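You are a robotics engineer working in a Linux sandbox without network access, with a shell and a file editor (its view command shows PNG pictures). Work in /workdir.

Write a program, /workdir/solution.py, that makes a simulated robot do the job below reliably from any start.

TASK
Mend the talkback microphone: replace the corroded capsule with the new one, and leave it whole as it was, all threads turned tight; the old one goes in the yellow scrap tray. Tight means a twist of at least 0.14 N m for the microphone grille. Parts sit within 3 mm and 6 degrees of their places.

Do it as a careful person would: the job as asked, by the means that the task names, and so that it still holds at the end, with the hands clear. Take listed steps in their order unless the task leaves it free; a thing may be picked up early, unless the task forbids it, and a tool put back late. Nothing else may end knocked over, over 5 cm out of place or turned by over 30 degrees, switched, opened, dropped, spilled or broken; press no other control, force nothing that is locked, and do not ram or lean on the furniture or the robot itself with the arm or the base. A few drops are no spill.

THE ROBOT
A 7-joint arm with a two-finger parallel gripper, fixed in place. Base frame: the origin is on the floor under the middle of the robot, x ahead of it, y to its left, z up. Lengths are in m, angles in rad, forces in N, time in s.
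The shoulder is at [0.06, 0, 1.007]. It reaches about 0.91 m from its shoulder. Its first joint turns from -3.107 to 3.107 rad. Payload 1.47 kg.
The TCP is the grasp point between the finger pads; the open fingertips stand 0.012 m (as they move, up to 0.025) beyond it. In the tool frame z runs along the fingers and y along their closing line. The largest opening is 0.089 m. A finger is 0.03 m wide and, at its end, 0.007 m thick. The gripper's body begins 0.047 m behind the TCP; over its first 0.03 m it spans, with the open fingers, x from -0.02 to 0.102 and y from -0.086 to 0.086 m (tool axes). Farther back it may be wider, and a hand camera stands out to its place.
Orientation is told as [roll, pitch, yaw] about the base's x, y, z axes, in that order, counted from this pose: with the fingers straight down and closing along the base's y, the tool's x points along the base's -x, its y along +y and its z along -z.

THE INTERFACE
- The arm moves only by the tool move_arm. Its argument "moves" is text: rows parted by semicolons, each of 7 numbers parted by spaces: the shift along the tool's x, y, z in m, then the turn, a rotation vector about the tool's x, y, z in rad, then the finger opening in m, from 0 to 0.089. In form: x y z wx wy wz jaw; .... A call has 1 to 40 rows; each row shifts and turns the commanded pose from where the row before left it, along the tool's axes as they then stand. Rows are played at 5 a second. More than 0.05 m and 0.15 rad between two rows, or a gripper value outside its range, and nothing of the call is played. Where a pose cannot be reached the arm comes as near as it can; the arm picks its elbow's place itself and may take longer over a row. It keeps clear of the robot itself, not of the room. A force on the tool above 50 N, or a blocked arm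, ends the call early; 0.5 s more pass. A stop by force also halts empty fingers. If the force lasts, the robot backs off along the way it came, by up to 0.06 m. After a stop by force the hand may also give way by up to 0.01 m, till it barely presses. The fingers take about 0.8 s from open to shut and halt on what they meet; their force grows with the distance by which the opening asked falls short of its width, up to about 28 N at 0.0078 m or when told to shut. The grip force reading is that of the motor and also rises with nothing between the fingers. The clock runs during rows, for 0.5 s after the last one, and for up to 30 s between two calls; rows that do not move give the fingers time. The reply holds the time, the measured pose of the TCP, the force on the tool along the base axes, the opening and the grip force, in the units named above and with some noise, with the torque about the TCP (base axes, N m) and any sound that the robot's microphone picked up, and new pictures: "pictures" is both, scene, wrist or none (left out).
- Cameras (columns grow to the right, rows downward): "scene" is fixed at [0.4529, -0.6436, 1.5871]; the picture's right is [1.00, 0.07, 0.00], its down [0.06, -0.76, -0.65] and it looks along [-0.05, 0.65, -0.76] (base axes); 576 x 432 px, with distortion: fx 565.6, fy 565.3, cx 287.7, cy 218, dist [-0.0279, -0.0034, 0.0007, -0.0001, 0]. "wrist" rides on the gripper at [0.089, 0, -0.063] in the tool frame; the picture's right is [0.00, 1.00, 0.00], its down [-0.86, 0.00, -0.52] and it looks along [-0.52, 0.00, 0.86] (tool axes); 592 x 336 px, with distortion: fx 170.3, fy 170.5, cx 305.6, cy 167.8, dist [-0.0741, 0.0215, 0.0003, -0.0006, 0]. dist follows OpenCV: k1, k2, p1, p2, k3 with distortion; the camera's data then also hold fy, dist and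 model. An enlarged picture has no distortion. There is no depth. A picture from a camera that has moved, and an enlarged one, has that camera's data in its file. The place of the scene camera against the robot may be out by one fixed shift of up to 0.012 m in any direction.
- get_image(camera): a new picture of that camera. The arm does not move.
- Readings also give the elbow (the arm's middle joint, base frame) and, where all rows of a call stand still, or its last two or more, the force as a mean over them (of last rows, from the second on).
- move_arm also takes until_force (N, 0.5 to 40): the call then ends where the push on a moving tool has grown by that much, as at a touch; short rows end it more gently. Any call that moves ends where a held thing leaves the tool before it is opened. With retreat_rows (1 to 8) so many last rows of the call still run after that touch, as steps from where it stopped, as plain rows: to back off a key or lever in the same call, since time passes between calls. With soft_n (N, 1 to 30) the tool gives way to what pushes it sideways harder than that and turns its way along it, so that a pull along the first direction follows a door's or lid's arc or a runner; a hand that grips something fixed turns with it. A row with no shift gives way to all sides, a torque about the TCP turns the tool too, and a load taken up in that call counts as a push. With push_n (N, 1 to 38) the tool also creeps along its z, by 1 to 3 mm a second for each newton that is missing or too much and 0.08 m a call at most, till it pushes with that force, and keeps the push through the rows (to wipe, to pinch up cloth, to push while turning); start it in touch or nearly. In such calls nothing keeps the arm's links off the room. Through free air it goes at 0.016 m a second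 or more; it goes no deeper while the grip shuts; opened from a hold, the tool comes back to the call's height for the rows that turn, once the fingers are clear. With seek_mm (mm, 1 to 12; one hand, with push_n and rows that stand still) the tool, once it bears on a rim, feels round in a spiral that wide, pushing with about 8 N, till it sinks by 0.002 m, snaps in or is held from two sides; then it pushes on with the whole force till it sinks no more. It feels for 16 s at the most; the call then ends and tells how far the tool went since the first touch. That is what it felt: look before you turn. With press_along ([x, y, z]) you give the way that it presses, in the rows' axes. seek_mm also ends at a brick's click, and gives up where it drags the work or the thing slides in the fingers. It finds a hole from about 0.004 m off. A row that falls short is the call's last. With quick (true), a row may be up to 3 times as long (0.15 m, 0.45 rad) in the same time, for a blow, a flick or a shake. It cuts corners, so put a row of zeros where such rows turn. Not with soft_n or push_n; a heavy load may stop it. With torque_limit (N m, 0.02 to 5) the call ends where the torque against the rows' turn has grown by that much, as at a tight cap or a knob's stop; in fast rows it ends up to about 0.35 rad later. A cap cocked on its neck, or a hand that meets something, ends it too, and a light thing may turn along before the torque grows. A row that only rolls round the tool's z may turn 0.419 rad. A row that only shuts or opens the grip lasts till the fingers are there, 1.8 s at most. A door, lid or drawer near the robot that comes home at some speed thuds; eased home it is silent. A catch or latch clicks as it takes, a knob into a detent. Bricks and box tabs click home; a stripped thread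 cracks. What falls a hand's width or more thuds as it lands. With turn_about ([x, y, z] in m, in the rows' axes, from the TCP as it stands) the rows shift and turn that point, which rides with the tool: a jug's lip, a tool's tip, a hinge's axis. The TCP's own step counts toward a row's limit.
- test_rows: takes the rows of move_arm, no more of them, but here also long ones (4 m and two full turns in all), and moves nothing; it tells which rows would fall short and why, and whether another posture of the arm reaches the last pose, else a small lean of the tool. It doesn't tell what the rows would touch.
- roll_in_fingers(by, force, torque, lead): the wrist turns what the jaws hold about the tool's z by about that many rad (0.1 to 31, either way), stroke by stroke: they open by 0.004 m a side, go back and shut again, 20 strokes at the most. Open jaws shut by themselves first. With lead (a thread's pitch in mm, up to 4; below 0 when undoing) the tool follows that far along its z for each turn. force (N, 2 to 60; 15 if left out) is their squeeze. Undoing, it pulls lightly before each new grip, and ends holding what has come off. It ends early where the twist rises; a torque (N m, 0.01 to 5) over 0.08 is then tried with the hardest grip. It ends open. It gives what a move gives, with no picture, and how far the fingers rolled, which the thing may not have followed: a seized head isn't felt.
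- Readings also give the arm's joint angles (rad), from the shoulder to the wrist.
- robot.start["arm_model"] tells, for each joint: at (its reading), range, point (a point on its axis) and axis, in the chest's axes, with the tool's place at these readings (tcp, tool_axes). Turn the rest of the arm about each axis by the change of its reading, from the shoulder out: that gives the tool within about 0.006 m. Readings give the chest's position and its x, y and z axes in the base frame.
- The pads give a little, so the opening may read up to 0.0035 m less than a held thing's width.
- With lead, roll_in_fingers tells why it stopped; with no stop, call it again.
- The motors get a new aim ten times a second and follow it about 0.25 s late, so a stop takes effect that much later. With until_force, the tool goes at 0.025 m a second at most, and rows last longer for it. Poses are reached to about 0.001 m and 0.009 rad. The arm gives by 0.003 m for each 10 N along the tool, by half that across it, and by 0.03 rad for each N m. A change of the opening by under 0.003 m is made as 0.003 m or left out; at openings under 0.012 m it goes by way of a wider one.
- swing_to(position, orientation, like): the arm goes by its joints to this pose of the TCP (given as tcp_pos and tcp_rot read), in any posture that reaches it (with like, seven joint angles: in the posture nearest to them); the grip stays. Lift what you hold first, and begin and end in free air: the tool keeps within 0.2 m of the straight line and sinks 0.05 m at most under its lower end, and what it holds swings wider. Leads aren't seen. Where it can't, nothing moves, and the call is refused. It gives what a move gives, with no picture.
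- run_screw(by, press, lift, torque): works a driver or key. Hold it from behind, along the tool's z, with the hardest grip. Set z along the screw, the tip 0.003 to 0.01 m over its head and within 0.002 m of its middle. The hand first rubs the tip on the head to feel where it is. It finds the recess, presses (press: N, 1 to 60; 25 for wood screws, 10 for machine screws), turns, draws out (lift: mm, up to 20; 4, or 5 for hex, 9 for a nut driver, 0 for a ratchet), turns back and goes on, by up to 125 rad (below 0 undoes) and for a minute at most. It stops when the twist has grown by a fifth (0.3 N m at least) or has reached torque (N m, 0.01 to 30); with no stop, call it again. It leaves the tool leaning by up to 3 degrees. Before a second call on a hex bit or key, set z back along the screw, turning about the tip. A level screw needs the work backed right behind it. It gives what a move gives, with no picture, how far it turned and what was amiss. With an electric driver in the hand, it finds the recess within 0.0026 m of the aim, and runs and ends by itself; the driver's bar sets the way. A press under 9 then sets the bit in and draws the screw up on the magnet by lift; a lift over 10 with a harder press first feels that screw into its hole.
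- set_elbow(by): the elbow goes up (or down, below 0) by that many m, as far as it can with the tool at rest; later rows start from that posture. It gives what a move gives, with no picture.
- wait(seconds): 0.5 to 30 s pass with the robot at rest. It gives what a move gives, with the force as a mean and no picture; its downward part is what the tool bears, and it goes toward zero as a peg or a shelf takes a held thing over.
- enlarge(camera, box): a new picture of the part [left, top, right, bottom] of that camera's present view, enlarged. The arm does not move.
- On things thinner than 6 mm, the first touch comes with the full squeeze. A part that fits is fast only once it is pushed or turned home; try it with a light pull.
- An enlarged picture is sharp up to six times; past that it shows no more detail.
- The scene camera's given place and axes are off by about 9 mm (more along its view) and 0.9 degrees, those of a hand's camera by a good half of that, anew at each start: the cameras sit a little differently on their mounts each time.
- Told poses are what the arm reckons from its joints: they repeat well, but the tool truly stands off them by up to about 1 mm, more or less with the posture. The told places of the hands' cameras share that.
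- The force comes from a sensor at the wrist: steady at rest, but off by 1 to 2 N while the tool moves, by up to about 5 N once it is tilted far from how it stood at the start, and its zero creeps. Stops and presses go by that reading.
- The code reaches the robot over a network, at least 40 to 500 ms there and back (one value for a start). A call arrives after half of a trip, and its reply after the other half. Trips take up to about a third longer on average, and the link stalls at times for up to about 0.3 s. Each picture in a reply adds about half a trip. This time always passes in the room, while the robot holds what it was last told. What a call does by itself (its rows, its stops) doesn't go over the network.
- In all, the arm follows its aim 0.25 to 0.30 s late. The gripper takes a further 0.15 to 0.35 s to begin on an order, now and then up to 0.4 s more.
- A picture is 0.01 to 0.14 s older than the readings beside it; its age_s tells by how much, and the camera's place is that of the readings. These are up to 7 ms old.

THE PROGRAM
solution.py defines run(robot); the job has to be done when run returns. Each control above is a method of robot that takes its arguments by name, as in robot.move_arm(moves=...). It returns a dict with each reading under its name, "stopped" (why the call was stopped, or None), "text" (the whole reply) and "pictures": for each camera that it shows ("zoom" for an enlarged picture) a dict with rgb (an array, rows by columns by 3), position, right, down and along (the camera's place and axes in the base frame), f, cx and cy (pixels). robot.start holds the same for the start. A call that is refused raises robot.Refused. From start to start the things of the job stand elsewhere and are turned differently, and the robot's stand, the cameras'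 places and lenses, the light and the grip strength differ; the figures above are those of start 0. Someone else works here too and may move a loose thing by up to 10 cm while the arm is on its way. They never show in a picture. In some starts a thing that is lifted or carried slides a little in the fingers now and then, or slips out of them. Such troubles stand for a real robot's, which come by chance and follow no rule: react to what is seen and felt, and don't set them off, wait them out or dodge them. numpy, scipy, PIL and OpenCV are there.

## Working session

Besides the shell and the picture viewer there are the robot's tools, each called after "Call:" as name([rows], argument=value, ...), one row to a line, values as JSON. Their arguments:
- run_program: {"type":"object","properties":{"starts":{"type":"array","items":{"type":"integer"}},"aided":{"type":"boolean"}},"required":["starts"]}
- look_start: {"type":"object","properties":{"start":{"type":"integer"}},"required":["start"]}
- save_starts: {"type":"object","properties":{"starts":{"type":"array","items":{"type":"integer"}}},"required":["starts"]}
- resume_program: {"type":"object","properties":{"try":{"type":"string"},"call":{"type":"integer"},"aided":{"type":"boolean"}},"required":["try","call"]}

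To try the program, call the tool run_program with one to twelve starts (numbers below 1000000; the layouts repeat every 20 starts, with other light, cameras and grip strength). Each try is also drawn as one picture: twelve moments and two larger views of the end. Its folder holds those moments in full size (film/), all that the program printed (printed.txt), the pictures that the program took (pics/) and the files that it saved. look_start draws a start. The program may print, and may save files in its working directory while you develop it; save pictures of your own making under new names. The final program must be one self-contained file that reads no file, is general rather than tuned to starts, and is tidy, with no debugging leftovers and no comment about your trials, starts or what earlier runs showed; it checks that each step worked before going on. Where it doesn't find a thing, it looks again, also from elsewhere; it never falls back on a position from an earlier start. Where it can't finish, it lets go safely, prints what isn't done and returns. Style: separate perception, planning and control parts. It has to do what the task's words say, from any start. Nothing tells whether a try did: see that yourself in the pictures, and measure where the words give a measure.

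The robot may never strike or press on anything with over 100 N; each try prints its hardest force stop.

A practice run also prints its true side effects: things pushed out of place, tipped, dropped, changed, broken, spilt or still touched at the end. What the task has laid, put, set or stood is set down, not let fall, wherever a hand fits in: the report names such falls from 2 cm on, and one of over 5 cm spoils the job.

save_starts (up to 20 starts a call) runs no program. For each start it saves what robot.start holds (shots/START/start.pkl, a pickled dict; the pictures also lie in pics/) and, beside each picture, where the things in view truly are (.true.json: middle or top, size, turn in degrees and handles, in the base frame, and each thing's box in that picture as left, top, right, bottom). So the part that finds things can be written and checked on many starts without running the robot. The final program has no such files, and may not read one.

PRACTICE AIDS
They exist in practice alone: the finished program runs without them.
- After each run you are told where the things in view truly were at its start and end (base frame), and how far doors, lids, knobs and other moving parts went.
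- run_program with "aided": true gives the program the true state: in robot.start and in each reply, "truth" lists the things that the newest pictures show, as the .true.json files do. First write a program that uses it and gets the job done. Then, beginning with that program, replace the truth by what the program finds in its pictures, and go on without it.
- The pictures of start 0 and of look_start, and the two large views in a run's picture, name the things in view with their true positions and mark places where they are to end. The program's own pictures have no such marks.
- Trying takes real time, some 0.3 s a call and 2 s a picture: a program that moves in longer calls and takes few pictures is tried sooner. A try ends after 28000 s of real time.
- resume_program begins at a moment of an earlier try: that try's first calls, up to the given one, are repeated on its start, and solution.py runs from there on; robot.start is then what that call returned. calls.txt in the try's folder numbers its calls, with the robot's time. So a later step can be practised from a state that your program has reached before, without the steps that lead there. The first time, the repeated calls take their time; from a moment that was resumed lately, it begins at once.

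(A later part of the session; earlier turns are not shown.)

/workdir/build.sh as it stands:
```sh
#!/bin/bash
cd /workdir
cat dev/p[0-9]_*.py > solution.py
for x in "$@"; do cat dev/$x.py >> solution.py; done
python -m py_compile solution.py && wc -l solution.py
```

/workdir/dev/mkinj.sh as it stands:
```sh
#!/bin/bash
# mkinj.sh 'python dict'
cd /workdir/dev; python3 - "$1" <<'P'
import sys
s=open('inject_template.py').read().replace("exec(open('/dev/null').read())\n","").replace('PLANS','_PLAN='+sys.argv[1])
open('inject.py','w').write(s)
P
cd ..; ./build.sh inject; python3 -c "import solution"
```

Call:
run_program(starts=[267,269,272,304,275,276], aided=true)

```text
start 267: the program ran to its end; ended at 528 s after 279 calls; force stops 0; side effects: none; picture: runs/035_start267/film.png
truly, at the start (base frame, m): talkback microphone middle [0.551, -0.23, 0.916], turned -122.0 degrees; new capsule middle [0.513, -0.387, 0.865], turned 68.0 degrees; microphone grille middle [0.551, -0.23, 0.996], turned -122.0 degrees; yellow scrap tray top [0.686, -0.134, 0.854], turned -135.0 degrees; yellow scrap tray middle [0.686, -0.134, 0.862], turned -135.0 degrees
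truly, at the end (base frame, m): talkback microphone middle [0.551, -0.23, 0.916], turned -122.0 degrees; microphone grille middle [0.551, -0.23, 0.996], turned 17.0 degrees; corroded capsule middle [0.686, -0.135, 0.869], turned -128.0 degrees; yellow scrap tray top [0.687, -0.134, 0.854], turned -135.0 degrees; yellow scrap tray middle [0.687, -0.134, 0.862], turned -135.0 degrees; vacuum tube middle [0.765, -0.31, 0.884], turned -135.0 degrees; pickup bobbin middle [0.658, -0.417, 0.858], turned 35.0 degrees; vacuum tube middle [0.797, -0.278, 0.884], turned -135.0 degrees; vacuum tube middle [0.83, -0.245, 0.884], turned -135.0 degrees; pickup bobbin middle [0.587, -0.488, 0.858], turned 49.0 degrees; tube holder block middle [0.813, -0.261, 0.86], turned -45.0 degrees; pickup winder reset button middle [0.731, -0.497, 0.924], slid to -0.0 (shut 0.0, open 0.003); tube tester test button middle [0.835, -0.403, 0.934], slid to -0.0 (shut 0.0, open 0.003); pickup winder start button middle [0.702, -0.525, 0.924], slid to -0.0 (shut 0.0, open 0.003); vacuum tube middle [0.862, -0.212, 0.884], turned -135.0 degrees; pickup winder turns knob middle [0.676, -0.576, 0.929], turned to 0.0 degrees (shut 0.0, open 270.0)
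truly, parts that move: pickup winder reset button slides from 0 (shut) to 3 (open) mm: -0 at the start, -0 to -0 on the way, -0 at the end; tube tester test button slides from 0 (shut) to 3 (open) mm: -0 at the start, -0 to -0 on the way, -0 at the end; pickup winder start button slides from 0 (shut) to 3 (open) mm: -0 at the start, -0 to -0 on the way, -0 at the end; pickup winder turns knob turns from 0 (shut) to 270 (open) degrees: 0 at the start, 0 to 0 on the way, 0 at the end; pickup winder faceplate turns from 0 (shut) to 360 (open) degrees: 0 at the start, 0 to 0 on the way, 0 at the end; tube tester heater knob turns from 0 (shut) to 270 (open) degrees: 0 at the start, 0 to 0 on the way, 0 at the end; tube tester power switch turns from 0 (shut) to 50 (open) degrees: -0 at the start, -0 to -0 on the way, -0 at the end; pickup winder speed knob turns from 0 (shut) to 270 (open) degrees: 0 at the start, 0 to 0 on the way, 0 at the end
The grille is tight at 0.22 N m.
The microphone is mended.
 calls 279 pics 44 t 527.9 cpu 14

start 269: the program ran to its end; ended at 654 s after 278 calls; force stops 0; side effects: none; picture: runs/035_start269/film.png
truly, at the start (base frame, m): talkback microphone middle [0.615, -0.195, 0.916], turned -140.0 degrees; new capsule middle [0.58, -0.297, 0.865], turned 59.0 degrees; microphone grille middle [0.615, -0.195, 0.996], turned -140.0 degrees; yellow scrap tray top [0.686, -0.063, 0.854], turned -135.0 degrees
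truly, at the end (base frame, m): talkback microphone middle [0.614, -0.195, 0.916], turned -138.0 degrees; microphone grille middle [0.614, -0.195, 0.996], turned -124.0 degrees; corroded capsule middle [0.686, -0.064, 0.869], turned 13.0 degrees; yellow scrap tray top [0.686, -0.063, 0.854], turned -135.0 degrees; vacuum tube middle [0.764, -0.239, 0.884], turned -135.0 degrees; vacuum tube middle [0.797, -0.207, 0.884], turned -135.0 degrees; yellow scrap tray middle [0.686, -0.063, 0.862], turned -135.0 degrees; pickup bobbin middle [0.658, -0.346, 0.858], turned 35.0 degrees; tube tester test button middle [0.835, -0.332, 0.934], slid to -0.0 (shut 0.0, open 0.003); vacuum tube middle [0.83, -0.174, 0.884], turned -135.0 degrees; pickup winder reset button middle [0.731, -0.426, 0.924], slid to -0.0 (shut 0.0, open 0.003); tube holder block middle [0.813, -0.191, 0.86], turned -45.0 degrees; pickup winder start button middle [0.702, -0.454, 0.924], slid to -0.0 (shut 0.0, open 0.003); vacuum tube middle [0.862, -0.142, 0.884], turned -135.0 degrees; pickup bobbin middle [0.587, -0.417, 0.858], turned 49.0 degrees; tube tester heater knob middle [0.919, -0.254, 0.939], turned to 0.0 degrees (shut 0.0, open 270.0)
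truly, parts that move: tube tester test button slides from 0 (shut) to 3 (open) mm: -0 at the start, -0 to -0 on the way, -0 at the end; pickup winder reset button slides from 0 (shut) to 3 (open) mm: -0 at the start, -0 to -0 on the way, -0 at the end; pickup winder start button slides from 0 (shut) to 3 (open) mm: -0 at the start, -0 to -0 on the way, -0 at the end; tube tester heater knob turns from 0 (shut) to 270 (open) degrees: 0 at the start, 0 to 0 on the way, 0 at the end; pickup winder turns knob turns from 0 (shut) to 270 (open) degrees: 0 at the start, 0 to 0 on the way, 0 at the end; pickup winder speed knob turns from 0 (shut) to 270 (open) degrees: 0 at the start, 0 to 0 on the way, 0 at the end; pickup winder power switch turns from 0 (shut) to 50 (open) degrees: -0 at the start, -0 to -0 on the way, -0 at the end
The grille is tight at 0.23 N m.
The microphone is mended.
 calls 278 pics 44 t 653.8 cpu 15

start 272: the program ran to its end; ended at 553 s after 273 calls; force stops 0; side effects: none; picture: runs/035_start272/film.png
truly, at the start (base frame, m): talkback microphone middle [0.301, -0.38, 0.916], turned -130.0 degrees; new capsule middle [0.299, -0.186, 0.865], turned -25.0 degrees; microphone grille middle [0.301, -0.38, 0.996], turned -130.0 degrees; yellow scrap tray top [0.401, -0.231, 0.854], turned -154.0 degrees
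truly, at the end (base frame, m): talkback microphone middle [0.3, -0.38, 0.916], turned -130.0 degrees; microphone grille middle [0.3, -0.38, 0.996], turned -3.0 degrees; corroded capsule middle [0.402, -0.229, 0.869], turned -123.0 degrees; yellow scrap tray top [0.402, -0.231, 0.854], turned -154.0 degrees; copper wire spool middle [0.336, -0.527, 0.87], turned -45.0 degrees; pickup bobbin middle [0.41, -0.452, 0.858], turned 49.0 degrees; pickup winder start button middle [0.526, -0.49, 0.924], slid to -0.0 (shut 0.0, open 0.003); pickup winder turns knob middle [0.499, -0.541, 0.929], turned to 0.0 degrees (shut 0.0, open 270.0); pickup winder speed knob middle [0.456, -0.583, 0.929], turned to 0.0 degrees (shut 0.0, open 270.0); pickup bobbin middle [0.481, -0.382, 0.858], turned 35.0 degrees; yellow scrap tray middle [0.402, -0.231, 0.862], turned -154.0 degrees; pickup winder reset button middle [0.554, -0.462, 0.924], slid to -0.0 (shut 0.0, open 0.003); cross screwdriver middle [0.269, -0.622, 0.865], turned -35.0 degrees; vacuum tube middle [0.588, -0.275, 0.884], turned -135.0 degrees; pickup winder middle [0.538, -0.58, 0.899], turned -135.0 degrees; tube tester test button middle [0.658, -0.367, 0.934], slid to -0.0 (shut 0.0, open 0.003)
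truly, parts that move: pickup winder turns knob turns from 0 (shut) to 270 (open) degrees: 0 at the start, 0 to 0 on the way, 0 at the end; pickup winder speed knob turns from 0 (shut) to 270 (open) degrees: 0 at the start, 0 to 0 on the way, 0 at the end; pickup winder start button slides from 0 (shut) to 3 (open) mm: -0 at the start, -0 to -0 on the way, -0 at the end; pickup winder reset button slides from 0 (shut) to 3 (open) mm: -0 at the start, -0 to -0 on the way, -0 at the end; pickup winder faceplate turns from 0 (shut) to 360 (open) degrees: 0 at the start, 0 to 0 on the way, 0 at the end; pickup winder power switch turns from 0 (shut) to 50 (open) degrees: -0 at the start, -0 to -0 on the way, -0 at the end; soldering station heat knob turns from 0 (shut) to 270 (open) degrees: 0 at the start, 0 to 0 on the way, 0 at the end; soldering station power switch turns from 0 (shut) to 50 (open) degrees: -0 at the start, -0 to -0 on the way, -0 at the end
The grille is tight at 0.21 N m.
The microphone is mended.
 calls 273 pics 44 t 552.6 cpu 14

start 304: the program ran to its end; ended at 591 s after 295 calls; force stops 0; side effects: none; picture: runs/035_start304/film.png
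truly, at the start (base frame, m): talkback microphone middle [0.555, -0.341, 0.916], turned -139.0 degrees; new capsule middle [0.383, -0.482, 0.865], turned 45.0 degrees; microphone grille middle [0.555, -0.341, 0.996], turned -139.0 degrees; yellow scrap tray top [0.615, -0.205, 0.854], turned -135.0 degrees
truly, at the end (base frame, m): talkback microphone middle [0.554, -0.341, 0.916], turned -139.0 degrees; microphone grille middle [0.554, -0.341, 0.996], turned -128.0 degrees; corroded capsule middle [0.617, -0.204, 0.869], turned 12.0 degrees; yellow scrap tray top [0.616, -0.205, 0.854], turned -135.0 degrees; vacuum tube middle [0.694, -0.381, 0.884], turned -135.0 degrees; vacuum tube middle [0.726, -0.348, 0.884], turned -135.0 degrees; yellow scrap tray middle [0.616, -0.205, 0.862], turned -135.0 degrees; pickup bobbin middle [0.587, -0.488, 0.858], turned 35.0 degrees; tube tester test button middle [0.764, -0.473, 0.934], slid to -0.0 (shut 0.0, open 0.003); vacuum tube middle [0.759, -0.316, 0.884], turned -135.0 degrees; pickup winder reset button middle [0.66, -0.568, 0.924], slid to -0.0 (shut 0.0, open 0.003); tube holder block middle [0.743, -0.332, 0.86], turned -45.0 degrees; pickup winder start button middle [0.632, -0.596, 0.924], slid to -0.0 (shut 0.0, open 0.003); vacuum tube middle [0.791, -0.283, 0.884], turned -135.0 degrees; pickup bobbin middle [0.516, -0.558, 0.858], turned 49.0 degrees; tube tester heater knob middle [0.849, -0.396, 0.939], turned to 0.0 degrees (shut 0.0, open 270.0)
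truly, parts that move: tube tester test button slides from 0 (shut) to 3 (open) mm: -0 at the start, -0 to -0 on the way, -0 at the end; pickup winder reset button slides from 0 (shut) to 3 (open) mm: -0 at the start, -0 to -0 on the way, -0 at the end; pickup winder start button slides from 0 (shut) to 3 (open) mm: -0 at the start, -0 to -0 on the way, -0 at the end; tube tester heater knob turns from 0 (shut) to 270 (open) degrees: 0 at the start, 0 to 0 on the way, 0 at the end; pickup winder turns knob turns from 0 (shut) to 270 (open) degrees: 0 at the start, 0 to 0 on the way, 0 at the end; pickup winder speed knob turns from 0 (shut) to 270 (open) degrees: 0 at the start, 0 to 0 on the way, 0 at the end; soldering station heat knob turns from 0 (shut) to 270 (open) degrees: 0 at the start, 0 to 0 on the way, 0 at the end; pickup winder power switch turns from 0 (shut) to 50 (open) degrees: -0 at the start, -0 to -0 on the way, -0 at the end
Setback: the liner is not where it was.
The grille is tight at 0.23 N m.
The microphone is mended.
 calls 295 pics 51 t 591.4 cpu 20

start 275: the program ran to its end; ended at 571 s after 300 calls; force stops 0; side effects: none; picture: runs/035_start275/film.png
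truly, at the start (base frame, m): talkback microphone middle [0.523, -0.26, 0.916], turned -150.0 degrees; new capsule middle [0.387, -0.223, 0.865], turned 176.0 degrees; microphone grille middle [0.523, -0.26, 0.996], turned -150.0 degrees; yellow scrap tray top [0.615, -0.134, 0.854], turned -135.0 degrees
truly, at the end (base frame, m): talkback microphone middle [0.523, -0.26, 0.916], turned -150.0 degrees; microphone grille middle [0.523, -0.26, 0.996], turned 169.0 degrees; corroded capsule middle [0.618, -0.137, 0.869], turned 5.0 degrees; yellow scrap tray top [0.615, -0.134, 0.854], turned -135.0 degrees; vacuum tube middle [0.694, -0.31, 0.884], turned -135.0 degrees; yellow scrap tray middle [0.615, -0.134, 0.862], turned -135.0 degrees; vacuum tube middle [0.726, -0.278, 0.884], turned -135.0 degrees; pickup bobbin middle [0.587, -0.417, 0.858], turned 35.0 degrees; vacuum tube middle [0.759, -0.245, 0.884], turned -135.0 degrees; tube tester test button middle [0.764, -0.403, 0.934], slid to -0.0 (shut 0.0, open 0.003); pickup winder reset button middle [0.66, -0.497, 0.924], slid to -0.0 (shut 0.0, open 0.003); tube holder block middle [0.743, -0.261, 0.86], turned -45.0 degrees; pickup winder start button middle [0.632, -0.525, 0.924], slid to -0.0 (shut 0.0, open 0.003); pickup bobbin middle [0.516, -0.488, 0.858], turned 49.0 degrees; vacuum tube middle [0.791, -0.213, 0.884], turned -135.0 degrees; tube tester heater knob middle [0.849, -0.325, 0.939], turned to 0.0 degrees (shut 0.0, open 270.0)
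truly, parts that move: tube tester test button slides from 0 (shut) to 3 (open) mm: -0 at the start, -0 to -0 on the way, -0 at the end; pickup winder reset button slides from 0 (shut) to 3 (open) mm: -0 at the start, -0 to -0 on the way, -0 at the end; pickup winder start button slides from 0 (shut) to 3 (open) mm: -0 at the start, -0 to -0 on the way, -0 at the end; tube tester heater knob turns from 0 (shut) to 270 (open) degrees: 0 at the start, 0 to 0 on the way, 0 at the end; pickup winder turns knob turns from 0 (shut) to 270 (open) degrees: 0 at the start, 0 to 0 on the way, 0 at the end; pickup winder speed knob turns from 0 (shut) to 270 (open) degrees: 0 at the start, 0 to 0 on the way, 0 at the end; pickup winder power switch turns from 0 (shut) to 50 (open) degrees: -0 at the start, -0 to -0 on the way, -0 at the end
Setback: the grille is not where it was.
The grille is tight at 0.23 N m.
The microphone is mended.
 calls 300 pics 51 t 571.3 cpu 22

start 276: the program ran to its end; ended at 601 s after 274 calls; force stops 0; side effects: none; picture: runs/035_start276/film.png
truly, at the start (base frame, m): talkback microphone middle [0.593, -0.221, 0.916], turned -163.0 degrees; new capsule middle [0.731, -0.194, 0.865], turned -123.0 degrees; microphone grille middle [0.593, -0.221, 0.996], turned -163.0 degrees; yellow scrap tray top [0.757, -0.063, 0.854], turned -135.0 degrees
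truly, at the end (base frame, m): talkback microphone middle [0.593, -0.221, 0.916], turned -164.0 degrees; microphone grille middle [0.593, -0.221, 0.996], turned 21.0 degrees; corroded capsule middle [0.757, -0.064, 0.869], turned -9.0 degrees; yellow scrap tray top [0.757, -0.063, 0.854], turned -135.0 degrees; pickup bobbin middle [0.728, -0.346, 0.858], turned 35.0 degrees; pickup bobbin middle [0.658, -0.417, 0.858], turned 49.0 degrees; vacuum tube middle [0.835, -0.239, 0.884], turned -135.0 degrees; yellow scrap tray middle [0.757, -0.063, 0.862], turned -135.0 degrees; pickup winder reset button middle [0.801, -0.426, 0.924], slid to -0.0 (shut 0.0, open 0.003); pickup winder start button middle [0.773, -0.454, 0.924], slid to -0.0 (shut 0.0, open 0.003); vacuum tube middle [0.868, -0.207, 0.884], turned -135.0 degrees; copper wire spool middle [0.584, -0.491, 0.87], turned -45.0 degrees; pickup winder turns knob middle [0.746, -0.505, 0.929], turned to 0.0 degrees (shut 0.0, open 270.0); tube tester test button middle [0.905, -0.332, 0.934], slid to -0.0 (shut 0.0, open 0.003); vacuum tube middle [0.9, -0.174, 0.884], turned -135.0 degrees; pickup winder speed knob middle [0.704, -0.548, 0.929], turned to 0.0 degrees (shut 0.0, open 270.0)
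truly, parts that move: pickup winder reset button slides from 0 (shut) to 3 (open) mm: -0 at the start, -0 to -0 on the way, -0 at the end; pickup winder start button slides from 0 (shut) to 3 (open) mm: -0 at the start, -0 to -0 on the way, -0 at the end; pickup winder turns knob turns from 0 (shut) to 270 (open) degrees: 0 at the start, 0 to 0 on the way, 0 at the end; tube tester test button slides from 0 (shut) to 3 (open) mm: -0 at the start, -0 to -0 on the way, -0 at the end; pickup winder power switch turns from 0 (shut) to 50 (open) degrees: -0 at the start, -0 to -0 on the way, -0 at the end; pickup winder speed knob turns from 0 (shut) to 270 (open) degrees: 0 at the start, 0 to 0 on the way, 0 at the end; soldering station heat knob turns from 0 (shut) to 270 (open) degrees: 0 at the start, 0 to 0 on the way, 0 at the end; tube tester heater knob turns from 0 (shut) to 270 (open) degrees: 0 at the start, 0 to 0 on the way, 0 at the end
The grille is tight at 0.21 N m.
The microphone is mended.
 calls 274 pics 44 t 600.3 cpu 14
```

```bash
cd /workdir && cat ctx.sh lg.sh; ./ctx.sh 035_start304 14 14 1 220; echo ------; ./ctx.sh 035_start275 14 14 1 220; grep -c swing_to runs/035_*/calls.txt; grep -h raise_elbow runs/035_*/log.txt | cut -c1-200
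```

```text
#!/bin/bash
# ctx.sh run before after [nth] : the lines round a setback
n=$(grep -n "^Setback" runs/$1/log.txt | sed -n "${4:-1}p" | cut -d: -f1)
./lg.sh $1 $((n-($2))) $((n+$3)) 400 | grep -v "align face" | sed -e 's/ Tz[^ ]*//; s/np.float64//g; s/ r\[-\?0.0[0-9]\?,-\?0.0[0-9]\?,/ y[/' | cut -c1-${5:-180}
#!/bin/bash
# lg.sh run from to [width]
sed -n "${2:-1},${3:-9999}p" runs/$1/log.txt | sed -e 's/stopped in row/SIR/; s/the force on the tool changed by as much as was ask[a-z;]* *[a-z]*/touch/; s/, /,/g; s/face_microphone/face/; s/take_off/off/' | cut -c1-${4:-175}
Done: press the new capsule home.
#181 t349 mount.fetch.pick.set_jaw p[0.5546,-0.3414,1.0707] y[1.8] F[0.2,0.3,0.2] o0.0605 g0.1 j0.71 s-0.5  
#182 t354 find.visit.travel.follow p[0.4303,-0.2831,1.071] y[-1.99] F[0.1,0.2,0.3] o0.0605 g0.0 j-1.80 s-0.6  
#183 visit.inspect.look_at.close_up [272,95,335,162] 
    recognise inspect liner 0.92 [ 0.4305 -0.2832  0.8696] lean 0.00 yaw 0.00
#184 fetch.pick.look.wide  
    sweep take_stock grille n1 0.87 [ 0.4252 -0.3875  0.8504]
    plan ('liner',array([ 0.4305,-0.2832, 0.8766]),array([1.89,0.  ]),'gap 0.042')
#185 t359 pick.approach.travel.follow p[0.4308,-0.2832,1.071] y[1.89] F[0.2,0.3,0.4] o0.0605 g0.1 j0.60 s-0.6  
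#186 t362 pick.approach.travel.follow p[0.4297,-0.2836,0.9345] y[1.89] F[0.4,-0.2,0.2] o0.0605 g0.0 j0.59 s-0.6   |foam [0.422,-0.284,0.869] y-177 t0
#187 pick.approach.look_at.close_up [266,133,341,218]  |foam [0.39,-0.289,0.869] y-177 t0
    refine approach 0.00 [ 0.4305 -0.2832  0.8696]
#188 approach.inspect.look_at.close_up [252,119,355,233]  |foam [0.366,-0.292,0.869] y-174 t0
    recognise inspect liner 0.01 [ 0.4013 -0.2618  0.8696] lean 3.13 yaw -0.58
Setback: the liner is not where it was.
#189 t364 clear_hand.set_jaw p[0.4298,-0.2833,0.9348] y[1.89] F[0.1,-0.1,0.5] o0.0725 g0.2 j0.60 s-0.6   |foam [0.343,-0.296,0.869] y-177 t0
#190 t367 clear_hand.rise.follow p[0.4298,-0.283,1.0708] y[1.89] F[0.1,0.3,-0.1] o0.0725 g0.1 j0.60 s-0.6  
#191 t368 mount.feel_crown.set_jaw p[0.4298,-0.2831,1.0709] y[1.89] F[-0.1,0.3,0.2] o0.0605 g0.2 j0.60 s-0.6  
#192 t370 face.hover.travel.follow p[0.5553,-0.3424,1.071] y[1.93] F[0.1,0.1,0.3] o0.0605 g0.1 j0.62 s-0.7  
#193 mount.feel_crown.face.close_up [269,124,340,211] 
#194 t372 feel_crown.g.touch_top.set_jaw p[0.5553,-0.3422,1.0701] y[1.93] F[0.0,0.2,0.3] o0.0000 g22.5 j0.62 s-0.7  
#195 t376 feel_crown.g.touch_top.lower p[0.5546,-0.3408,1.0306] y[1.93] F[0.0,0.4,1.0] o0.0000 g22.2 j0.63 s-0.7 ['SIR 13: touch'] 
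#196 t377 feel_crown.g.touch_top.lower p[0.5545,-0.3408,1.0306] y[1.93] F[0.0,0.2,1.0] o0.0000 g22.4 j0.63 s-0.7 ['SIR 2: touch'] 
    touch_top 1.0061 over bench 0.1558
------
#218 t399 mount.feel_crown.rise.follow p[0.5235,-0.2597,1.0698] y[2.62] F[0.2,-0.2,0.0] o0.0000 g20.7 j0.01 s-0.5  
Done: put the liner back.
#219 t401 mount.fetch.pick.set_jaw p[0.5235,-0.2597,1.0699] y[2.62] F[0.2,-0.1,0.0] o0.0784 g0.1 j0.01 s-0.5  
#220 t405 find.visit.travel.follow p[0.4238,-0.357,1.0708] y[-1.51] F[0.5,0.0,0.3] o0.0784 g0.1 j-2.41 s-0.7  
#221 visit.inspect.look_at.close_up [267,91,343,172] 
    recognise inspect grille 0.76 [ 0.4237 -0.3578  0.8787] lean 0.00 yaw 0.00
#222 fetch.pick.look.wide  
    plan ('grille',array([ 0.4237,-0.3578, 0.8737]),array([1.46,0.  ]),'gap 0.040')
#223 t412 pick.approach.travel.follow p[0.4235,-0.3574,1.07] y[1.46] F[0.5,-0.1,0.0] o0.0784 g0.1 j0.89 s-0.6  
#224 t415 pick.approach.travel.follow p[0.4237,-0.3578,0.9514] y[1.47] F[0.1,0.1,0.5] o0.0784 g0.0 j0.88 s-0.6   |gri [0.364,-0.305,0.878] y101 t0
#225 pick.approach.look_at.close_up [262,124,351,224]  |gri [0.363,-0.305,0.878] y101 t0
    refine approach 0.00 [ 0.4237 -0.3578  0.8787]
#226 approach.inspect.look_at.close_up [249,111,365,238]  |gri [0.36,-0.302,0.878] y102 t0
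    recognise inspect grille 0.08 [ 0.4041 -0.3269  0.8792] lean 2.14 yaw 0.24
Setback: the grille is not where it was.
#227 t418 clear_hand.set_jaw p[0.4238,-0.3578,0.9518] y[1.47] F[0.2,-0.2,0.2] o0.0884 g0.1 j0.88 s-0.6  
#228 t420 clear_hand.rise.follow p[0.4232,-0.3578,1.0692] y[1.47] F[0.0,-0.2,0.2] o0.0884 g0.2 j0.88 s-0.6  
#229 t421 mount.feel_crown.set_jaw p[0.4232,-0.3578,1.0696] y[1.47] F[0.1,-0.2,0.1] o0.0596 g0.0 j0.88 s-0.6  
#230 t423 face.hover.travel.follow p[0.5236,-0.2611,1.0708] y[1.75] F[0.3,-0.4,0.2] o0.0596 g0.1 j0.87 s-0.4  
#231 mount.feel_crown.face.close_up [269,125,342,215] 
#232 t425 feel_crown.g.touch_top.set_jaw p[0.5236,-0.261,1.0704] y[1.75] F[-0.1,-0.2,0.2] o0.0000 g20.2 j0.87 s-0.4  
#233 t428 feel_crown.g.touch_top.lower p[0.5233,-0.2602,1.0379] y[1.75] F[-0.3,-0.1,1.8] o0.0000 g21.9 j0.87 s-0.4 ['SIR 11: touch'] 
#234 t429 feel_crown.g.touch_top.lower p[0.5233,-0.2602,1.0381] y[1.75] F[0.1,-0.2,1.1] o0.0000 g21.7 j0.87 s-0.4 ['SIR 2: touch'] 
    touch_top 1.0136 over bench 0.1635
runs/035_start267/calls.txt:1
runs/035_start269/calls.txt:1
runs/035_start272/calls.txt:0
runs/035_start275/calls.txt:0
runs/035_start276/calls.txt:0
runs/035_start304/calls.txt:0
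#3 t4 travel.raise_elbow.rise.follow p[0.3776, -0.1601, 1.2185] r[-0.0, -0.0, 0.0] F[0.1, 0.1, -0.3] Tz0.00 o0.0887 g0.1 j2.22 s-1.8  
#4 t6 survey.hover.travel.raise_elbow p[0.3776, -0.1601, 1.2179] r[0.0, 0.0, 0.28] F[-0.1, 0.0, -0.1] Tz0.00 o0.0887 g0.2 j2.36 s-0.6  
#3 t5 travel.raise_elbow.rise.follow p[0.3134, -0.0652, 1.22] r[0.0, 0.0, 0.0] F[-0.2, -0.2, -0.2] Tz0.00 o0.0889 g0.0 j2.19 s-1.6  
#4 t8 survey.hover.travel.raise_elbow p[0.3136, -0.0653, 1.2196] r[0.0, -0.0, 0.49] F[0.0, 0.1, -0.2] Tz0.00 o0.0889 g0.0 j2.38 s-0.3  
```

```bash
cd /workdir && dev/mkinj.sh "{264:[('grille','offer face_microphone',0.3)],273:[('old','discard travel',0.2)],262:[('liner','park travel',0.9)],270:[('new','offer face_microphone',0.2)]}"
```

```text
1707 solution.py
```

Call:
run_program(starts=[264,273,262,270], aided=true)

```text
start 264: the program ran to its end; ended at 694 s after 329 calls; force stops 0; side effects: none; picture: runs/036_start264/film.png
truly, at the start (base frame, m): talkback microphone middle [0.555, -0.341, 0.916], turned -139.0 degrees; new capsule middle [0.383, -0.482, 0.865], turned 45.0 degrees; microphone grille middle [0.555, -0.341, 0.996], turned -139.0 degrees; yellow scrap tray top [0.615, -0.205, 0.854], turned -135.0 degrees
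truly, at the end (base frame, m): talkback microphone middle [0.555, -0.341, 0.916], turned -139.0 degrees; microphone grille middle [0.555, -0.341, 0.996], turned 5.0 degrees; corroded capsule middle [0.615, -0.204, 0.869], turned -143.0 degrees; yellow scrap tray top [0.616, -0.205, 0.854], turned -135.0 degrees; vacuum tube middle [0.694, -0.381, 0.884], turned -135.0 degrees; vacuum tube middle [0.726, -0.348, 0.884], turned -135.0 degrees; yellow scrap tray middle [0.616, -0.205, 0.862], turned -135.0 degrees; pickup bobbin middle [0.587, -0.488, 0.858], turned 35.0 degrees; tube tester test button middle [0.764, -0.473, 0.934], slid to -0.0 (shut 0.0, open 0.003); vacuum tube middle [0.759, -0.316, 0.884], turned -135.0 degrees; pickup winder reset button middle [0.66, -0.568, 0.924], slid to -0.0 (shut 0.0, open 0.003); tube holder block middle [0.743, -0.332, 0.86], turned -45.0 degrees; pickup winder start button middle [0.632, -0.596, 0.924], slid to -0.0 (shut 0.0, open 0.003); vacuum tube middle [0.791, -0.283, 0.884], turned -135.0 degrees; pickup bobbin middle [0.516, -0.558, 0.858], turned 49.0 degrees; tube tester heater knob middle [0.849, -0.396, 0.939], turned to 0.0 degrees (shut 0.0, open 270.0)
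truly, parts that move: tube tester test button slides from 0 (shut) to 3 (open) mm: -0 at the start, -0 to -0 on the way, -0 at the end; pickup winder reset button slides from 0 (shut) to 3 (open) mm: -0 at the start, -0 to -0 on the way, -0 at the end; pickup winder start button slides from 0 (shut) to 3 (open) mm: -0 at the start, -0 to -0 on the way, -0 at the end; tube tester heater knob turns from 0 (shut) to 270 (open) degrees: 0 at the start, 0 to 0 on the way, 0 at the end; pickup winder turns knob turns from 0 (shut) to 270 (open) degrees: 0 at the start, 0 to 0 on the way, 0 at the end; pickup winder speed knob turns from 0 (shut) to 270 (open) degrees: 0 at the start, 0 to 0 on the way, 0 at the end; pickup winder power switch turns from 0 (shut) to 50 (open) degrees: -0 at the start, -0 to -0 on the way, -0 at the end
Setback: the grille is no longer in the fingers.
The grille is tight at 0.24 N m.
The microphone is mended.
 calls 329 pics 55 t 694.0 cpu 29

start 273: the program ran to its end; ended at 744 s after 358 calls; force stops 0; side effects: none; picture: runs/036_start273/film.png
truly, at the start (base frame, m): talkback microphone middle [0.485, -0.332, 0.916], turned 153.0 degrees; new capsule middle [0.417, -0.538, 0.865], turned 78.0 degrees; microphone grille middle [0.485, -0.332, 0.996], turned 153.0 degrees; yellow scrap tray top [0.615, -0.205, 0.854], turned -135.0 degrees
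truly, at the end (base frame, m): talkback microphone middle [0.485, -0.333, 0.916], turned 153.0 degrees; microphone grille middle [0.485, -0.333, 0.996], turned -86.0 degrees; corroded capsule middle [0.625, -0.197, 0.869], turned -40.0 degrees; yellow scrap tray top [0.623, -0.198, 0.854], turned -133.0 degrees; vacuum tube middle [0.694, -0.381, 0.884], turned -135.0 degrees; pickup bobbin middle [0.587, -0.488, 0.858], turned 35.0 degrees; yellow scrap tray middle [0.623, -0.198, 0.862], turned -133.0 degrees; vacuum tube middle [0.726, -0.348, 0.884], turned -135.0 degrees; pickup bobbin middle [0.516, -0.558, 0.858], turned 49.0 degrees; pickup winder reset button middle [0.66, -0.568, 0.924], slid to -0.0 (shut 0.0, open 0.003); pickup winder start button middle [0.632, -0.596, 0.924], slid to -0.0 (shut 0.0, open 0.003); vacuum tube middle [0.759, -0.316, 0.884], turned -135.0 degrees; tube tester test button middle [0.764, -0.473, 0.934], slid to -0.0 (shut 0.0, open 0.003); tube holder block middle [0.743, -0.332, 0.86], turned -45.0 degrees; pickup winder turns knob middle [0.605, -0.647, 0.929], turned to 0.0 degrees (shut 0.0, open 270.0); vacuum tube middle [0.791, -0.283, 0.884], turned -135.0 degrees
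truly, parts that move: pickup winder reset button slides from 0 (shut) to 3 (open) mm: -0 at the start, -0 to -0 on the way, -0 at the end; tube tester test button slides from 0 (shut) to 3 (open) mm: -0 at the start, -0 to -0 on the way, -0 at the end; pickup winder start button slides from 0 (shut) to 3 (open) mm: -0 at the start, -0 to -0 on the way, -0 at the end; pickup winder turns knob turns from 0 (shut) to 270 (open) degrees: 0 at the start, 0 to 0 on the way, 0 at the end; pickup winder speed knob turns from 0 (shut) to 270 (open) degrees: 0 at the start, 0 to 0 on the way, 0 at the end; pickup winder power switch turns from 0 (shut) to 50 (open) degrees: -0 at the start, -0 to -0 on the way, -0 at the end; tube tester heater knob turns from 0 (shut) to 270 (open) degrees: 0 at the start, 0 to 0 on the way, 0 at the end; tube tester power switch turns from 0 (shut) to 50 (open) degrees: -0 at the start, -0 to -0 on the way, -0 at the end
Setback: the corroded capsule is no longer in the fingers.
Setback: the new capsule is not where it was.
The grille is tight at 0.21 N m.
The microphone is mended.
 calls 358 pics 75 t 744.0 cpu 54

start 262: the program ran to its end; ended at 587 s after 290 calls; force stops 0; side effects: none; picture: runs/036_start262/film.png
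truly, at the start (base frame, m): talkback microphone middle [0.508, -0.321, 0.916], turned -139.0 degrees; new capsule middle [0.453, -0.406, 0.865], turned -48.0 degrees; microphone grille middle [0.508, -0.321, 0.996], turned -139.0 degrees; yellow scrap tray top [0.651, -0.169, 0.854], turned -135.0 degrees
truly, at the end (base frame, m): talkback microphone middle [0.508, -0.321, 0.916], turned -139.0 degrees; microphone grille middle [0.508, -0.321, 0.996], turned -26.0 degrees; corroded capsule middle [0.652, -0.17, 0.869], turned -1.0 degrees; yellow scrap tray top [0.651, -0.17, 0.854], turned -135.0 degrees; pickup bobbin middle [0.622, -0.452, 0.858], turned 35.0 degrees; vacuum tube middle [0.729, -0.345, 0.884], turned -135.0 degrees; pickup bobbin middle [0.552, -0.523, 0.858], turned 49.0 degrees; yellow scrap tray middle [0.651, -0.17, 0.862], turned -135.0 degrees; pickup winder reset button middle [0.695, -0.532, 0.924], slid to -0.0 (shut 0.0, open 0.003); vacuum tube middle [0.762, -0.313, 0.884], turned -135.0 degrees; pickup winder start button middle [0.667, -0.56, 0.924], slid to -0.0 (shut 0.0, open 0.003); tube tester test button middle [0.799, -0.438, 0.934], slid to -0.0 (shut 0.0, open 0.003); pickup winder turns knob middle [0.64, -0.611, 0.929], turned to 0.0 degrees (shut 0.0, open 270.0); vacuum tube middle [0.794, -0.28, 0.884], turned -135.0 degrees; copper wire spool middle [0.478, -0.597, 0.87], turned -45.0 degrees; tube holder block middle [0.778, -0.297, 0.86], turned -45.0 degrees
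truly, parts that move: pickup winder reset button slides from 0 (shut) to 3 (open) mm: -0 at the start, -0 to -0 on the way, -0 at the end; pickup winder start button slides from 0 (shut) to 3 (open) mm: -0 at the start, -0 to -0 on the way, -0 at the end; tube tester test button slides from 0 (shut) to 3 (open) mm: -0 at the start, -0 to -0 on the way, -0 at the end; pickup winder turns knob turns from 0 (shut) to 270 (open) degrees: 0 at the start, 0 to 0 on the way, 0 at the end; pickup winder speed knob turns from 0 (shut) to 270 (open) degrees: 0 at the start, 0 to 0 on the way, 0 at the end; pickup winder power switch turns from 0 (shut) to 50 (open) degrees: -0 at the start, -0 to -0 on the way, -0 at the end; soldering station heat knob turns from 0 (shut) to 270 (open) degrees: 0 at the start, 0 to 0 on the way, 0 at the end; soldering station power switch turns from 0 (shut) to 50 (open) degrees: -0 at the start, -0 to -0 on the way, -0 at the end
Setback: the liner is no longer in the fingers.
The grille is tight at 0.24 N m.
The microphone is mended.
 calls 290 pics 51 t 587.1 cpu 24

start 270: the program ran to its end; ended at 1039 s after 422 calls; force stops 0; side effects: none; picture: runs/036_start270/film.png
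truly, at the start (base frame, m): talkback microphone middle [0.532, -0.352, 0.916], turned -124.0 degrees; new capsule middle [0.496, -0.179, 0.865], turned 16.0 degrees; microphone grille middle [0.532, -0.352, 0.996], turned -124.0 degrees; yellow scrap tray top [0.651, -0.169, 0.854], turned -135.0 degrees
truly, at the end (base frame, m): talkback microphone middle [0.532, -0.352, 0.916], turned -124.0 degrees; foam liner middle [0.402, -0.306, 0.869], turned -164.0 degrees; microphone grille middle [0.432, -0.446, 0.878], turned -142.0 degrees; corroded capsule middle [0.653, -0.168, 0.869], turned -103.0 degrees; yellow scrap tray top [0.651, -0.17, 0.854], turned -135.0 degrees; yellow scrap tray middle [0.651, -0.17, 0.862], turned -135.0 degrees; vacuum tube middle [0.827, -0.248, 0.884], turned -135.0 degrees; vacuum tube middle [0.794, -0.28, 0.884], turned -135.0 degrees; vacuum tube middle [0.762, -0.313, 0.884], turned -135.0 degrees; tube holder block middle [0.778, -0.297, 0.86], turned -45.0 degrees; vacuum tube middle [0.729, -0.345, 0.884], turned -135.0 degrees; tube tester heater knob middle [0.884, -0.36, 0.939], turned to 0.0 degrees (shut 0.0, open 270.0); tube tester test button middle [0.799, -0.438, 0.934], slid to -0.0 (shut 0.0, open 0.003)
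truly, parts that move: pickup winder reset button slides from 0 (shut) to 3 (open) mm: -0 at the start, -0 to -0 on the way, -0 at the end; pickup winder start button slides from 0 (shut) to 3 (open) mm: -0 at the start, -0 to -0 on the way, -0 at the end; tube tester test button slides from 0 (shut) to 3 (open) mm: -0 at the start, -0 to -0 on the way, -0 at the end; pickup winder turns knob turns from 0 (shut) to 270 (open) degrees: 0 at the start, 0 to 0 on the way, 0 at the end; pickup winder speed knob turns from 0 (shut) to 270 (open) degrees: 0 at the start, 0 to 0 on the way, 0 at the end; pickup winder power switch turns from 0 (shut) to 50 (open) degrees: -0 at the start, -0 to -0 on the way, -0 at the end; tube tester heater knob turns from 0 (shut) to 270 (open) degrees: 0 at the start, 0 to 0 on the way, 0 at the end; tube tester power switch turns from 0 (shut) to 50 (open) degrees: -0 at the start, -0 to -0 on the way, -0 at the end
Setback: the new capsule is not where it was.
Setback: the new capsule is no longer in the fingers.
Setback: the new capsule is not to be found.
Setback: the new capsule is not to be found.
Setback: the new capsule is not to be found.
Setback: the new capsule is not to be found.
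Not done: set the new capsule on its peg; press the new capsule home; put the liner back; screw the grille on; turn the grille tight.
 calls 422 pics 154 t 1039.2 cpu 270
```

```bash
cd /workdir && n=$(grep -n INJECT runs/036_start270/log.txt | cut -d: -f1); ./lg.sh 036_start270 $((n-4)) $((n+30)) 230; grep -o "|new [^|]*" runs/036_start270/log.txt | tail -5
```

```text
#150 t288 fetch.pick.grip_across.set_jaw p[0.5551,-0.1263,0.8763] r[0.0,0.0,2.58] F[-0.6,0.2,0.1] Tz-0.01 o0.0357 g0.0 j0.31 s-0.3   |new [0.556,-0.128,0.865] y-1 t0
#151 t290 fetch.pick.grip_across.roll p[0.5543,-0.1266,0.8769] r[-0.0,-0.0,-2.12] F[-0.6,-0.1,0.0] Tz0.00 o0.0357 g0.0 j-1.22 s-0.5  
#152 t291 pick.grip_across.close_on.set_jaw p[0.5542,-0.1266,0.8769] r[-0.0,-0.0,-2.13] F[-0.8,0.0,-0.0] Tz0.00 o0.0248 g28.1 j-1.21 s-0.5   |new [0.554,-0.126,0.865] y-2 t1
#153 t294 pick.hold.rise.follow p[0.5538,-0.1268,1.0688] r[-0.0,-0.0,-2.13] F[-0.8,-0.1,-0.7] Tz-0.01 o0.0248 g27.6 j-1.25 s-0.5   |new [0.554,-0.127,1.057] y-2 t0
INJECT new offer face 2 13
#154 t298 face.hover.travel.follow p[0.5321,-0.3513,1.0701] r[-0.0,0.0,2.5] F[-0.7,-0.1,0.1] Tz0.01 o0.0121 g0.0 j-0.02 s-0.6 ['heard: thud,thud']  |new [0.168,0.109,0.058] y46 t90
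#155 g.offer.face.close_up [272,119,348,210] 
    align face h175 m0.23 n112 [ 0.5319 -0.3509  0.8493] lean 0.00
    align face h164 m0.51 n137 [ 0.532  -0.3512  0.8493] lean 0.00
    align face h156 m0.31 n278 [ 0.532  -0.3512  0.8493] lean 0.00
    align face h156 m0.31 n276 [ 0.532  -0.3512  0.8493] lean 0.00
    align face h132 m0.91 n147 [ 0.5321 -0.3512  0.8493] lean 0.00
#156 t300 check_grip.check_hold.is_gripping.nudge p[0.5321,-0.3514,1.0701] r[-0.0,0.0,2.5] F[-0.8,-0.1,0.0] Tz0.00 o0.0121 g0.1 j-0.02 s-0.6  
#157 t301 check_grip.check_hold.is_gripping.nudge p[0.5321,-0.3513,1.0701] r[-0.0,0.0,2.5] F[-0.8,-0.1,0.1] Tz0.00 o0.0121 g0.0 j-0.02 s-0.6  
#158 t302 check_grip.check_hold.is_gripping.nudge p[0.5321,-0.3513,1.0701] r[-0.0,0.0,2.5] F[-0.8,-0.1,0.1] Tz0.00 o0.0121 g0.1 j-0.02 s-0.6  
Setback: the new capsule is no longer in the fingers.
#159 t304 clear_hand.nudge p[0.5321,-0.3513,1.0701] r[-0.0,0.0,2.5] F[-0.8,-0.1,0.1] Tz0.00 o0.0121 g0.0 j-0.02 s-0.6  
#160 t305 clear_hand.is_gripping.nudge p[0.5321,-0.3514,1.0701] r[-0.0,0.0,2.5] F[-0.8,-0.1,0.1] Tz0.00 o0.0121 g0.0 j-0.02 s-0.6  
#161 t307 clear_hand.is_gripping.nudge p[0.5321,-0.3513,1.0701] r[-0.0,0.0,2.5] F[-0.8,-0.0,0.1] Tz0.00 o0.0121 g0.0 j-0.02 s-0.6  
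#162 t308 clear_hand.is_gripping.nudge p[0.5321,-0.3514,1.0701] r[-0.0,0.0,2.5] F[-0.8,0.0,0.1] Tz0.00 o0.0121 g0.1 j-0.02 s-0.6  
#163 t310 mount.feel_crown.set_jaw p[0.5321,-0.3513,1.0701] r[-0.0,0.0,2.5] F[-0.8,0.0,0.1] Tz0.00 o0.0592 g0.1 j-0.02 s-0.6  
#164 t311 face.hover.travel.follow p[0.5322,-0.3513,1.0701] r[-0.0,0.0,2.52] F[-0.5,0.0,0.1] Tz0.00 o0.0592 g0.1 j-0.04 s-0.6  
#165 mount.feel_crown.face.close_up [272,119,348,210] 
    align face h175 m0.20 n137 [ 0.5319 -0.351   0.8493] lean 0.00
    align face h164 m0.43 n159 [ 0.532  -0.3512  0.8493] lean 0.00
    align face h156 m0.28 n307 [ 0.532  -0.3512  0.8493] lean 0.00
    align face h156 m0.28 n305 [ 0.532  -0.3512  0.8493] lean 0.00
    align face h132 m0.91 n147 [ 0.532  -0.3512  0.8493] lean 0.00
#166 t313 feel_crown.g.touch_top.set_jaw p[0.5321,-0.3513,1.0701] r[-0.0,0.0,2.52] F[-0.6,0.0,0.0] Tz0.00 o0.0000 g19.5 j-0.04 s-0.6  
#167 t318 feel_crown.g.touch_top.lower p[0.533,-0.3525,1.0066] r[0.0,-0.0,2.52] F[-0.7,0.3,0.7] Tz0.00 o0.0000 g19.7 j-0.04 s-0.6 ['SIR 19: touch'] 
#168 t318 feel_crown.g.touch_top.lower p[0.5331,-0.3525,1.0066] r[0.0,-0.0,2.52] F[-0.6,0.1,0.5] Tz0.00 o0.0000 g19.8 j-0.04 s-0.6 ['SIR 2: touch'] 
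    touch_top 0.9821 over bench 0.1328
#169 t320 mount.feel_crown.rise.follow p[0.5325,-0.3521,1.0686] r[0.0,-0.0,2.52] F[-0.5,0.3,0.0] Tz-0.01 o0.0000 g20.0 j-0.04 s-0.6  
#170 t322 mount.fetch.pick.set_jaw p[0.5326,-0.3518,1.0693] r[0.01,-0.0,2.52] F[-0.6,0.0,0.1] Tz-0.01 o0.0480 g0.1 j-0.03 s-0.6  
#171 t325 find.visit.travel.follow p[0.5327,-0.3517,1.0696] r[-0.0,-0.01,0.7] F[-0.3,0.1,0.1] Tz0.00 o0.0480 g0.1 j1.72 s-0.4  
|new [0.556, -0.127, 0.865] y-1 t1
|new [0.556, -0.128, 0.865] y-1 t0
|new [0.554, -0.126, 0.865] y-2 t1
|new [0.554, -0.127, 1.057] y-2 t0
|new [0.168, 0.109, 0.058] y46 t90
```

View /workdir/runs/036_start270/film.png

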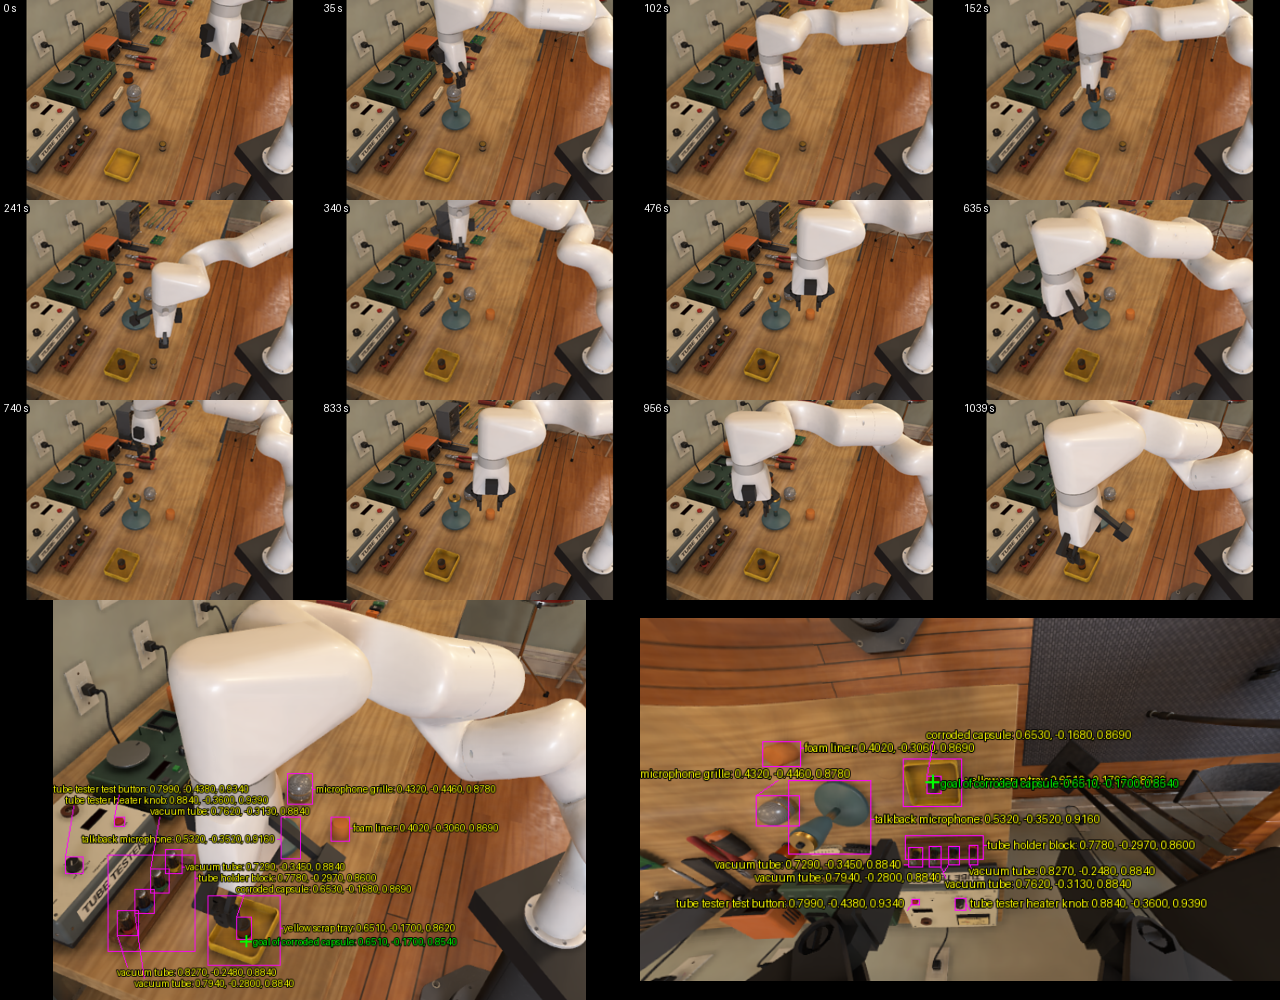

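```bash
cd /workdir && ./build.sh && (python3 -m pyflakes solution.py 2>&1 | head; python3 - <<'P'
import ast,re,collections
src=open('solution.py').read(); t=ast.parse(src)
names=[]
for n in ast.walk(t):
    if isinstance(n,(ast.FunctionDef,ast.ClassDef)): names.append(n.name)
for n in t.body:
    if isinstance(n,ast.Assign):
        for tg in n.targets:
            names+= [x.id for x in ast.walk(tg) if isinstance(x,ast.Name)]
for n in ast.walk(t):
    if isinstance(n,ast.Attribute) and isinstance(n.ctx,ast.Store): names.append(n.attr)
for n in sorted(set(names)):
    c=len(re.findall(r'\b'+n+r'\b',src))
    if c<2: print('unused',n)
print('max line',max(map(len,src.splitlines())), sum(len(l)>120 for l in src.splitlines()))
for i,l in enumerate(src.splitlines(),1):
    if '#' in l and not l.startswith('# ---'): print(i,l)
    if re.search(r'open\(|pickle|truth|import os|sys\.',l): print('IO',i,l)
P
); sed -n 345,368p solution.py
```

```text
1618 solution.py
python3.13: No module named pyflakes
unused X
max line 126 7
89 # The things
92 # Colours as tints: brightness, redness and yellowness against those of the bench's wood.
93 # Chrome mirrors the bench.
250 # Perception
652 # Planning
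833 # Control
990 # The job
                                      for z in (front, back)]))


def sample(image, pixels, method=cv2.INTER_LINEAR):
    flat = np.reshape(pixels, (-1, 2)).astype(np.float32)
    padded = np.zeros((len(flat) // 1024 + 1, 1024, 2), np.float32)
    padded.reshape(-1, 2)[:len(flat)] = flat
    values = cv2.remap(image, padded, None, method, borderMode=cv2.BORDER_REPLICATE)
    return values.reshape(-1, *image.shape[2:])[:len(flat)].reshape(np.shape(pixels)[:-1] + image.shape[2:])


Outline = namedtuple("Outline", "points pixels normals inner outer")


def outline(solid, pose, view):
    """The edges of a solid in a view; the normals point from the inner colour to the outer."""
    points, tangents, inside, inner, outer = solid.edges(pose.local(view.eye.point), view.ground or WOOD)
    pixels = view.project(pose.place(points))
    along = unit(view.project(pose.place(points + 0.01 * tangents)) - pixels)
    normals = along[:, ::-1] * [1, -1]
    normals *= np.sign(np.sum(normals * (pixels - view.project(pose.place(inside))), 1))[:, None]
    return Outline(points, pixels, normals, inner, outer)
```

```bash
cd /workdir && awk 'length>120{print FILENAME": "FNR": "$0}' dev/p[0-9]_*.py; cat dev/ed.py; python3 - <<'P'
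import ast
src=open('/workdir/solution.py').read(); t=ast.parse(src)
# unused parameters / locals
for f in ast.walk(t):
    if isinstance(f,ast.FunctionDef):
        loads={n.id for n in ast.walk(f) if isinstance(n,ast.Name) and isinstance(n.ctx,ast.Load)}
        stores={n.id for n in ast.walk(f) if isinstance(n,ast.Name) and isinstance(n.ctx,ast.Store)}
        args={a.arg for a in f.args.args}
        u=(stores|args)-loads-{'_','self'}
        if u: print(f.name,u)
P
```

```text
dev/p1_things.py: 85:         keep = (np.linalg.norm(inner - outer, axis=1) > 0.3) & (np.linalg.norm(np.cross(unit(tangents), sight), axis=1) > 0.3)
dev/p2_see.py: 145:     best = 1 + np.argmax((np.minimum(strength, 0.6 + 0.4 * strength) * (1 - 0.5 * (offsets / offsets[-1]) ** 2))[:, 1:-1], 1)
dev/p2_see.py: 251:     seen = (sample(view.tints(0.8 / zoom), pixels) - np.float32(view.ground)) * view.shows(pixels)[..., None] * thing.stress
dev/p3_plan.py: 76:         self.gaps = np.stack([self.distances(heights < layer * chart.LAYER + 0.005) for layer in range(chart.LAYERS + 1)])
dev/p3_plan.py: 91:             gaps = np.minimum(self.clearance(np.array([pose.place(points) for pose in descent(option[1], height)])), 0.04)
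dev/p3_plan.py: 144:         (3.0 * (abs(wrap(yaw_for(part.middle, yaw))) > 2.6), yaw) for yaw in bearing(part.pose.axis) + np.array([0, np.pi])]
dev/p5_job.py: 78:                  for guess in candidates(thing, view, self.chart.centre, self.chart.HALF, poses, 30 if thing.lying else 8)]
def sub(path, old, new):
    path='/workdir/dev/'+{'h':'p0_head.py','t':'p1_things.py','s':'p2_see.py','p':'p3_plan.py','c':'p4_control.py','j':'p5_job.py'}.get(path,path)
    s=open(path).read(); assert s.count(old)==1,(path,old,s.count(old)); open(path,'w').write(s.replace(old,new))
def between(path,a,b,new):
    path='/workdir/dev/'+{'h':'p0_head.py','t':'p1_things.py','s':'p2_see.py','p':'p3_plan.py','c':'p4_control.py','j':'p5_job.py'}.get(path,path)
    s=open(path).read(); assert s.count(a)==1,(a,s.count(a)); i=s.index(a); k=s.index(b,i+1) if b else len(s); open(path,'w').write(s[:i]+new+s[k:])
```

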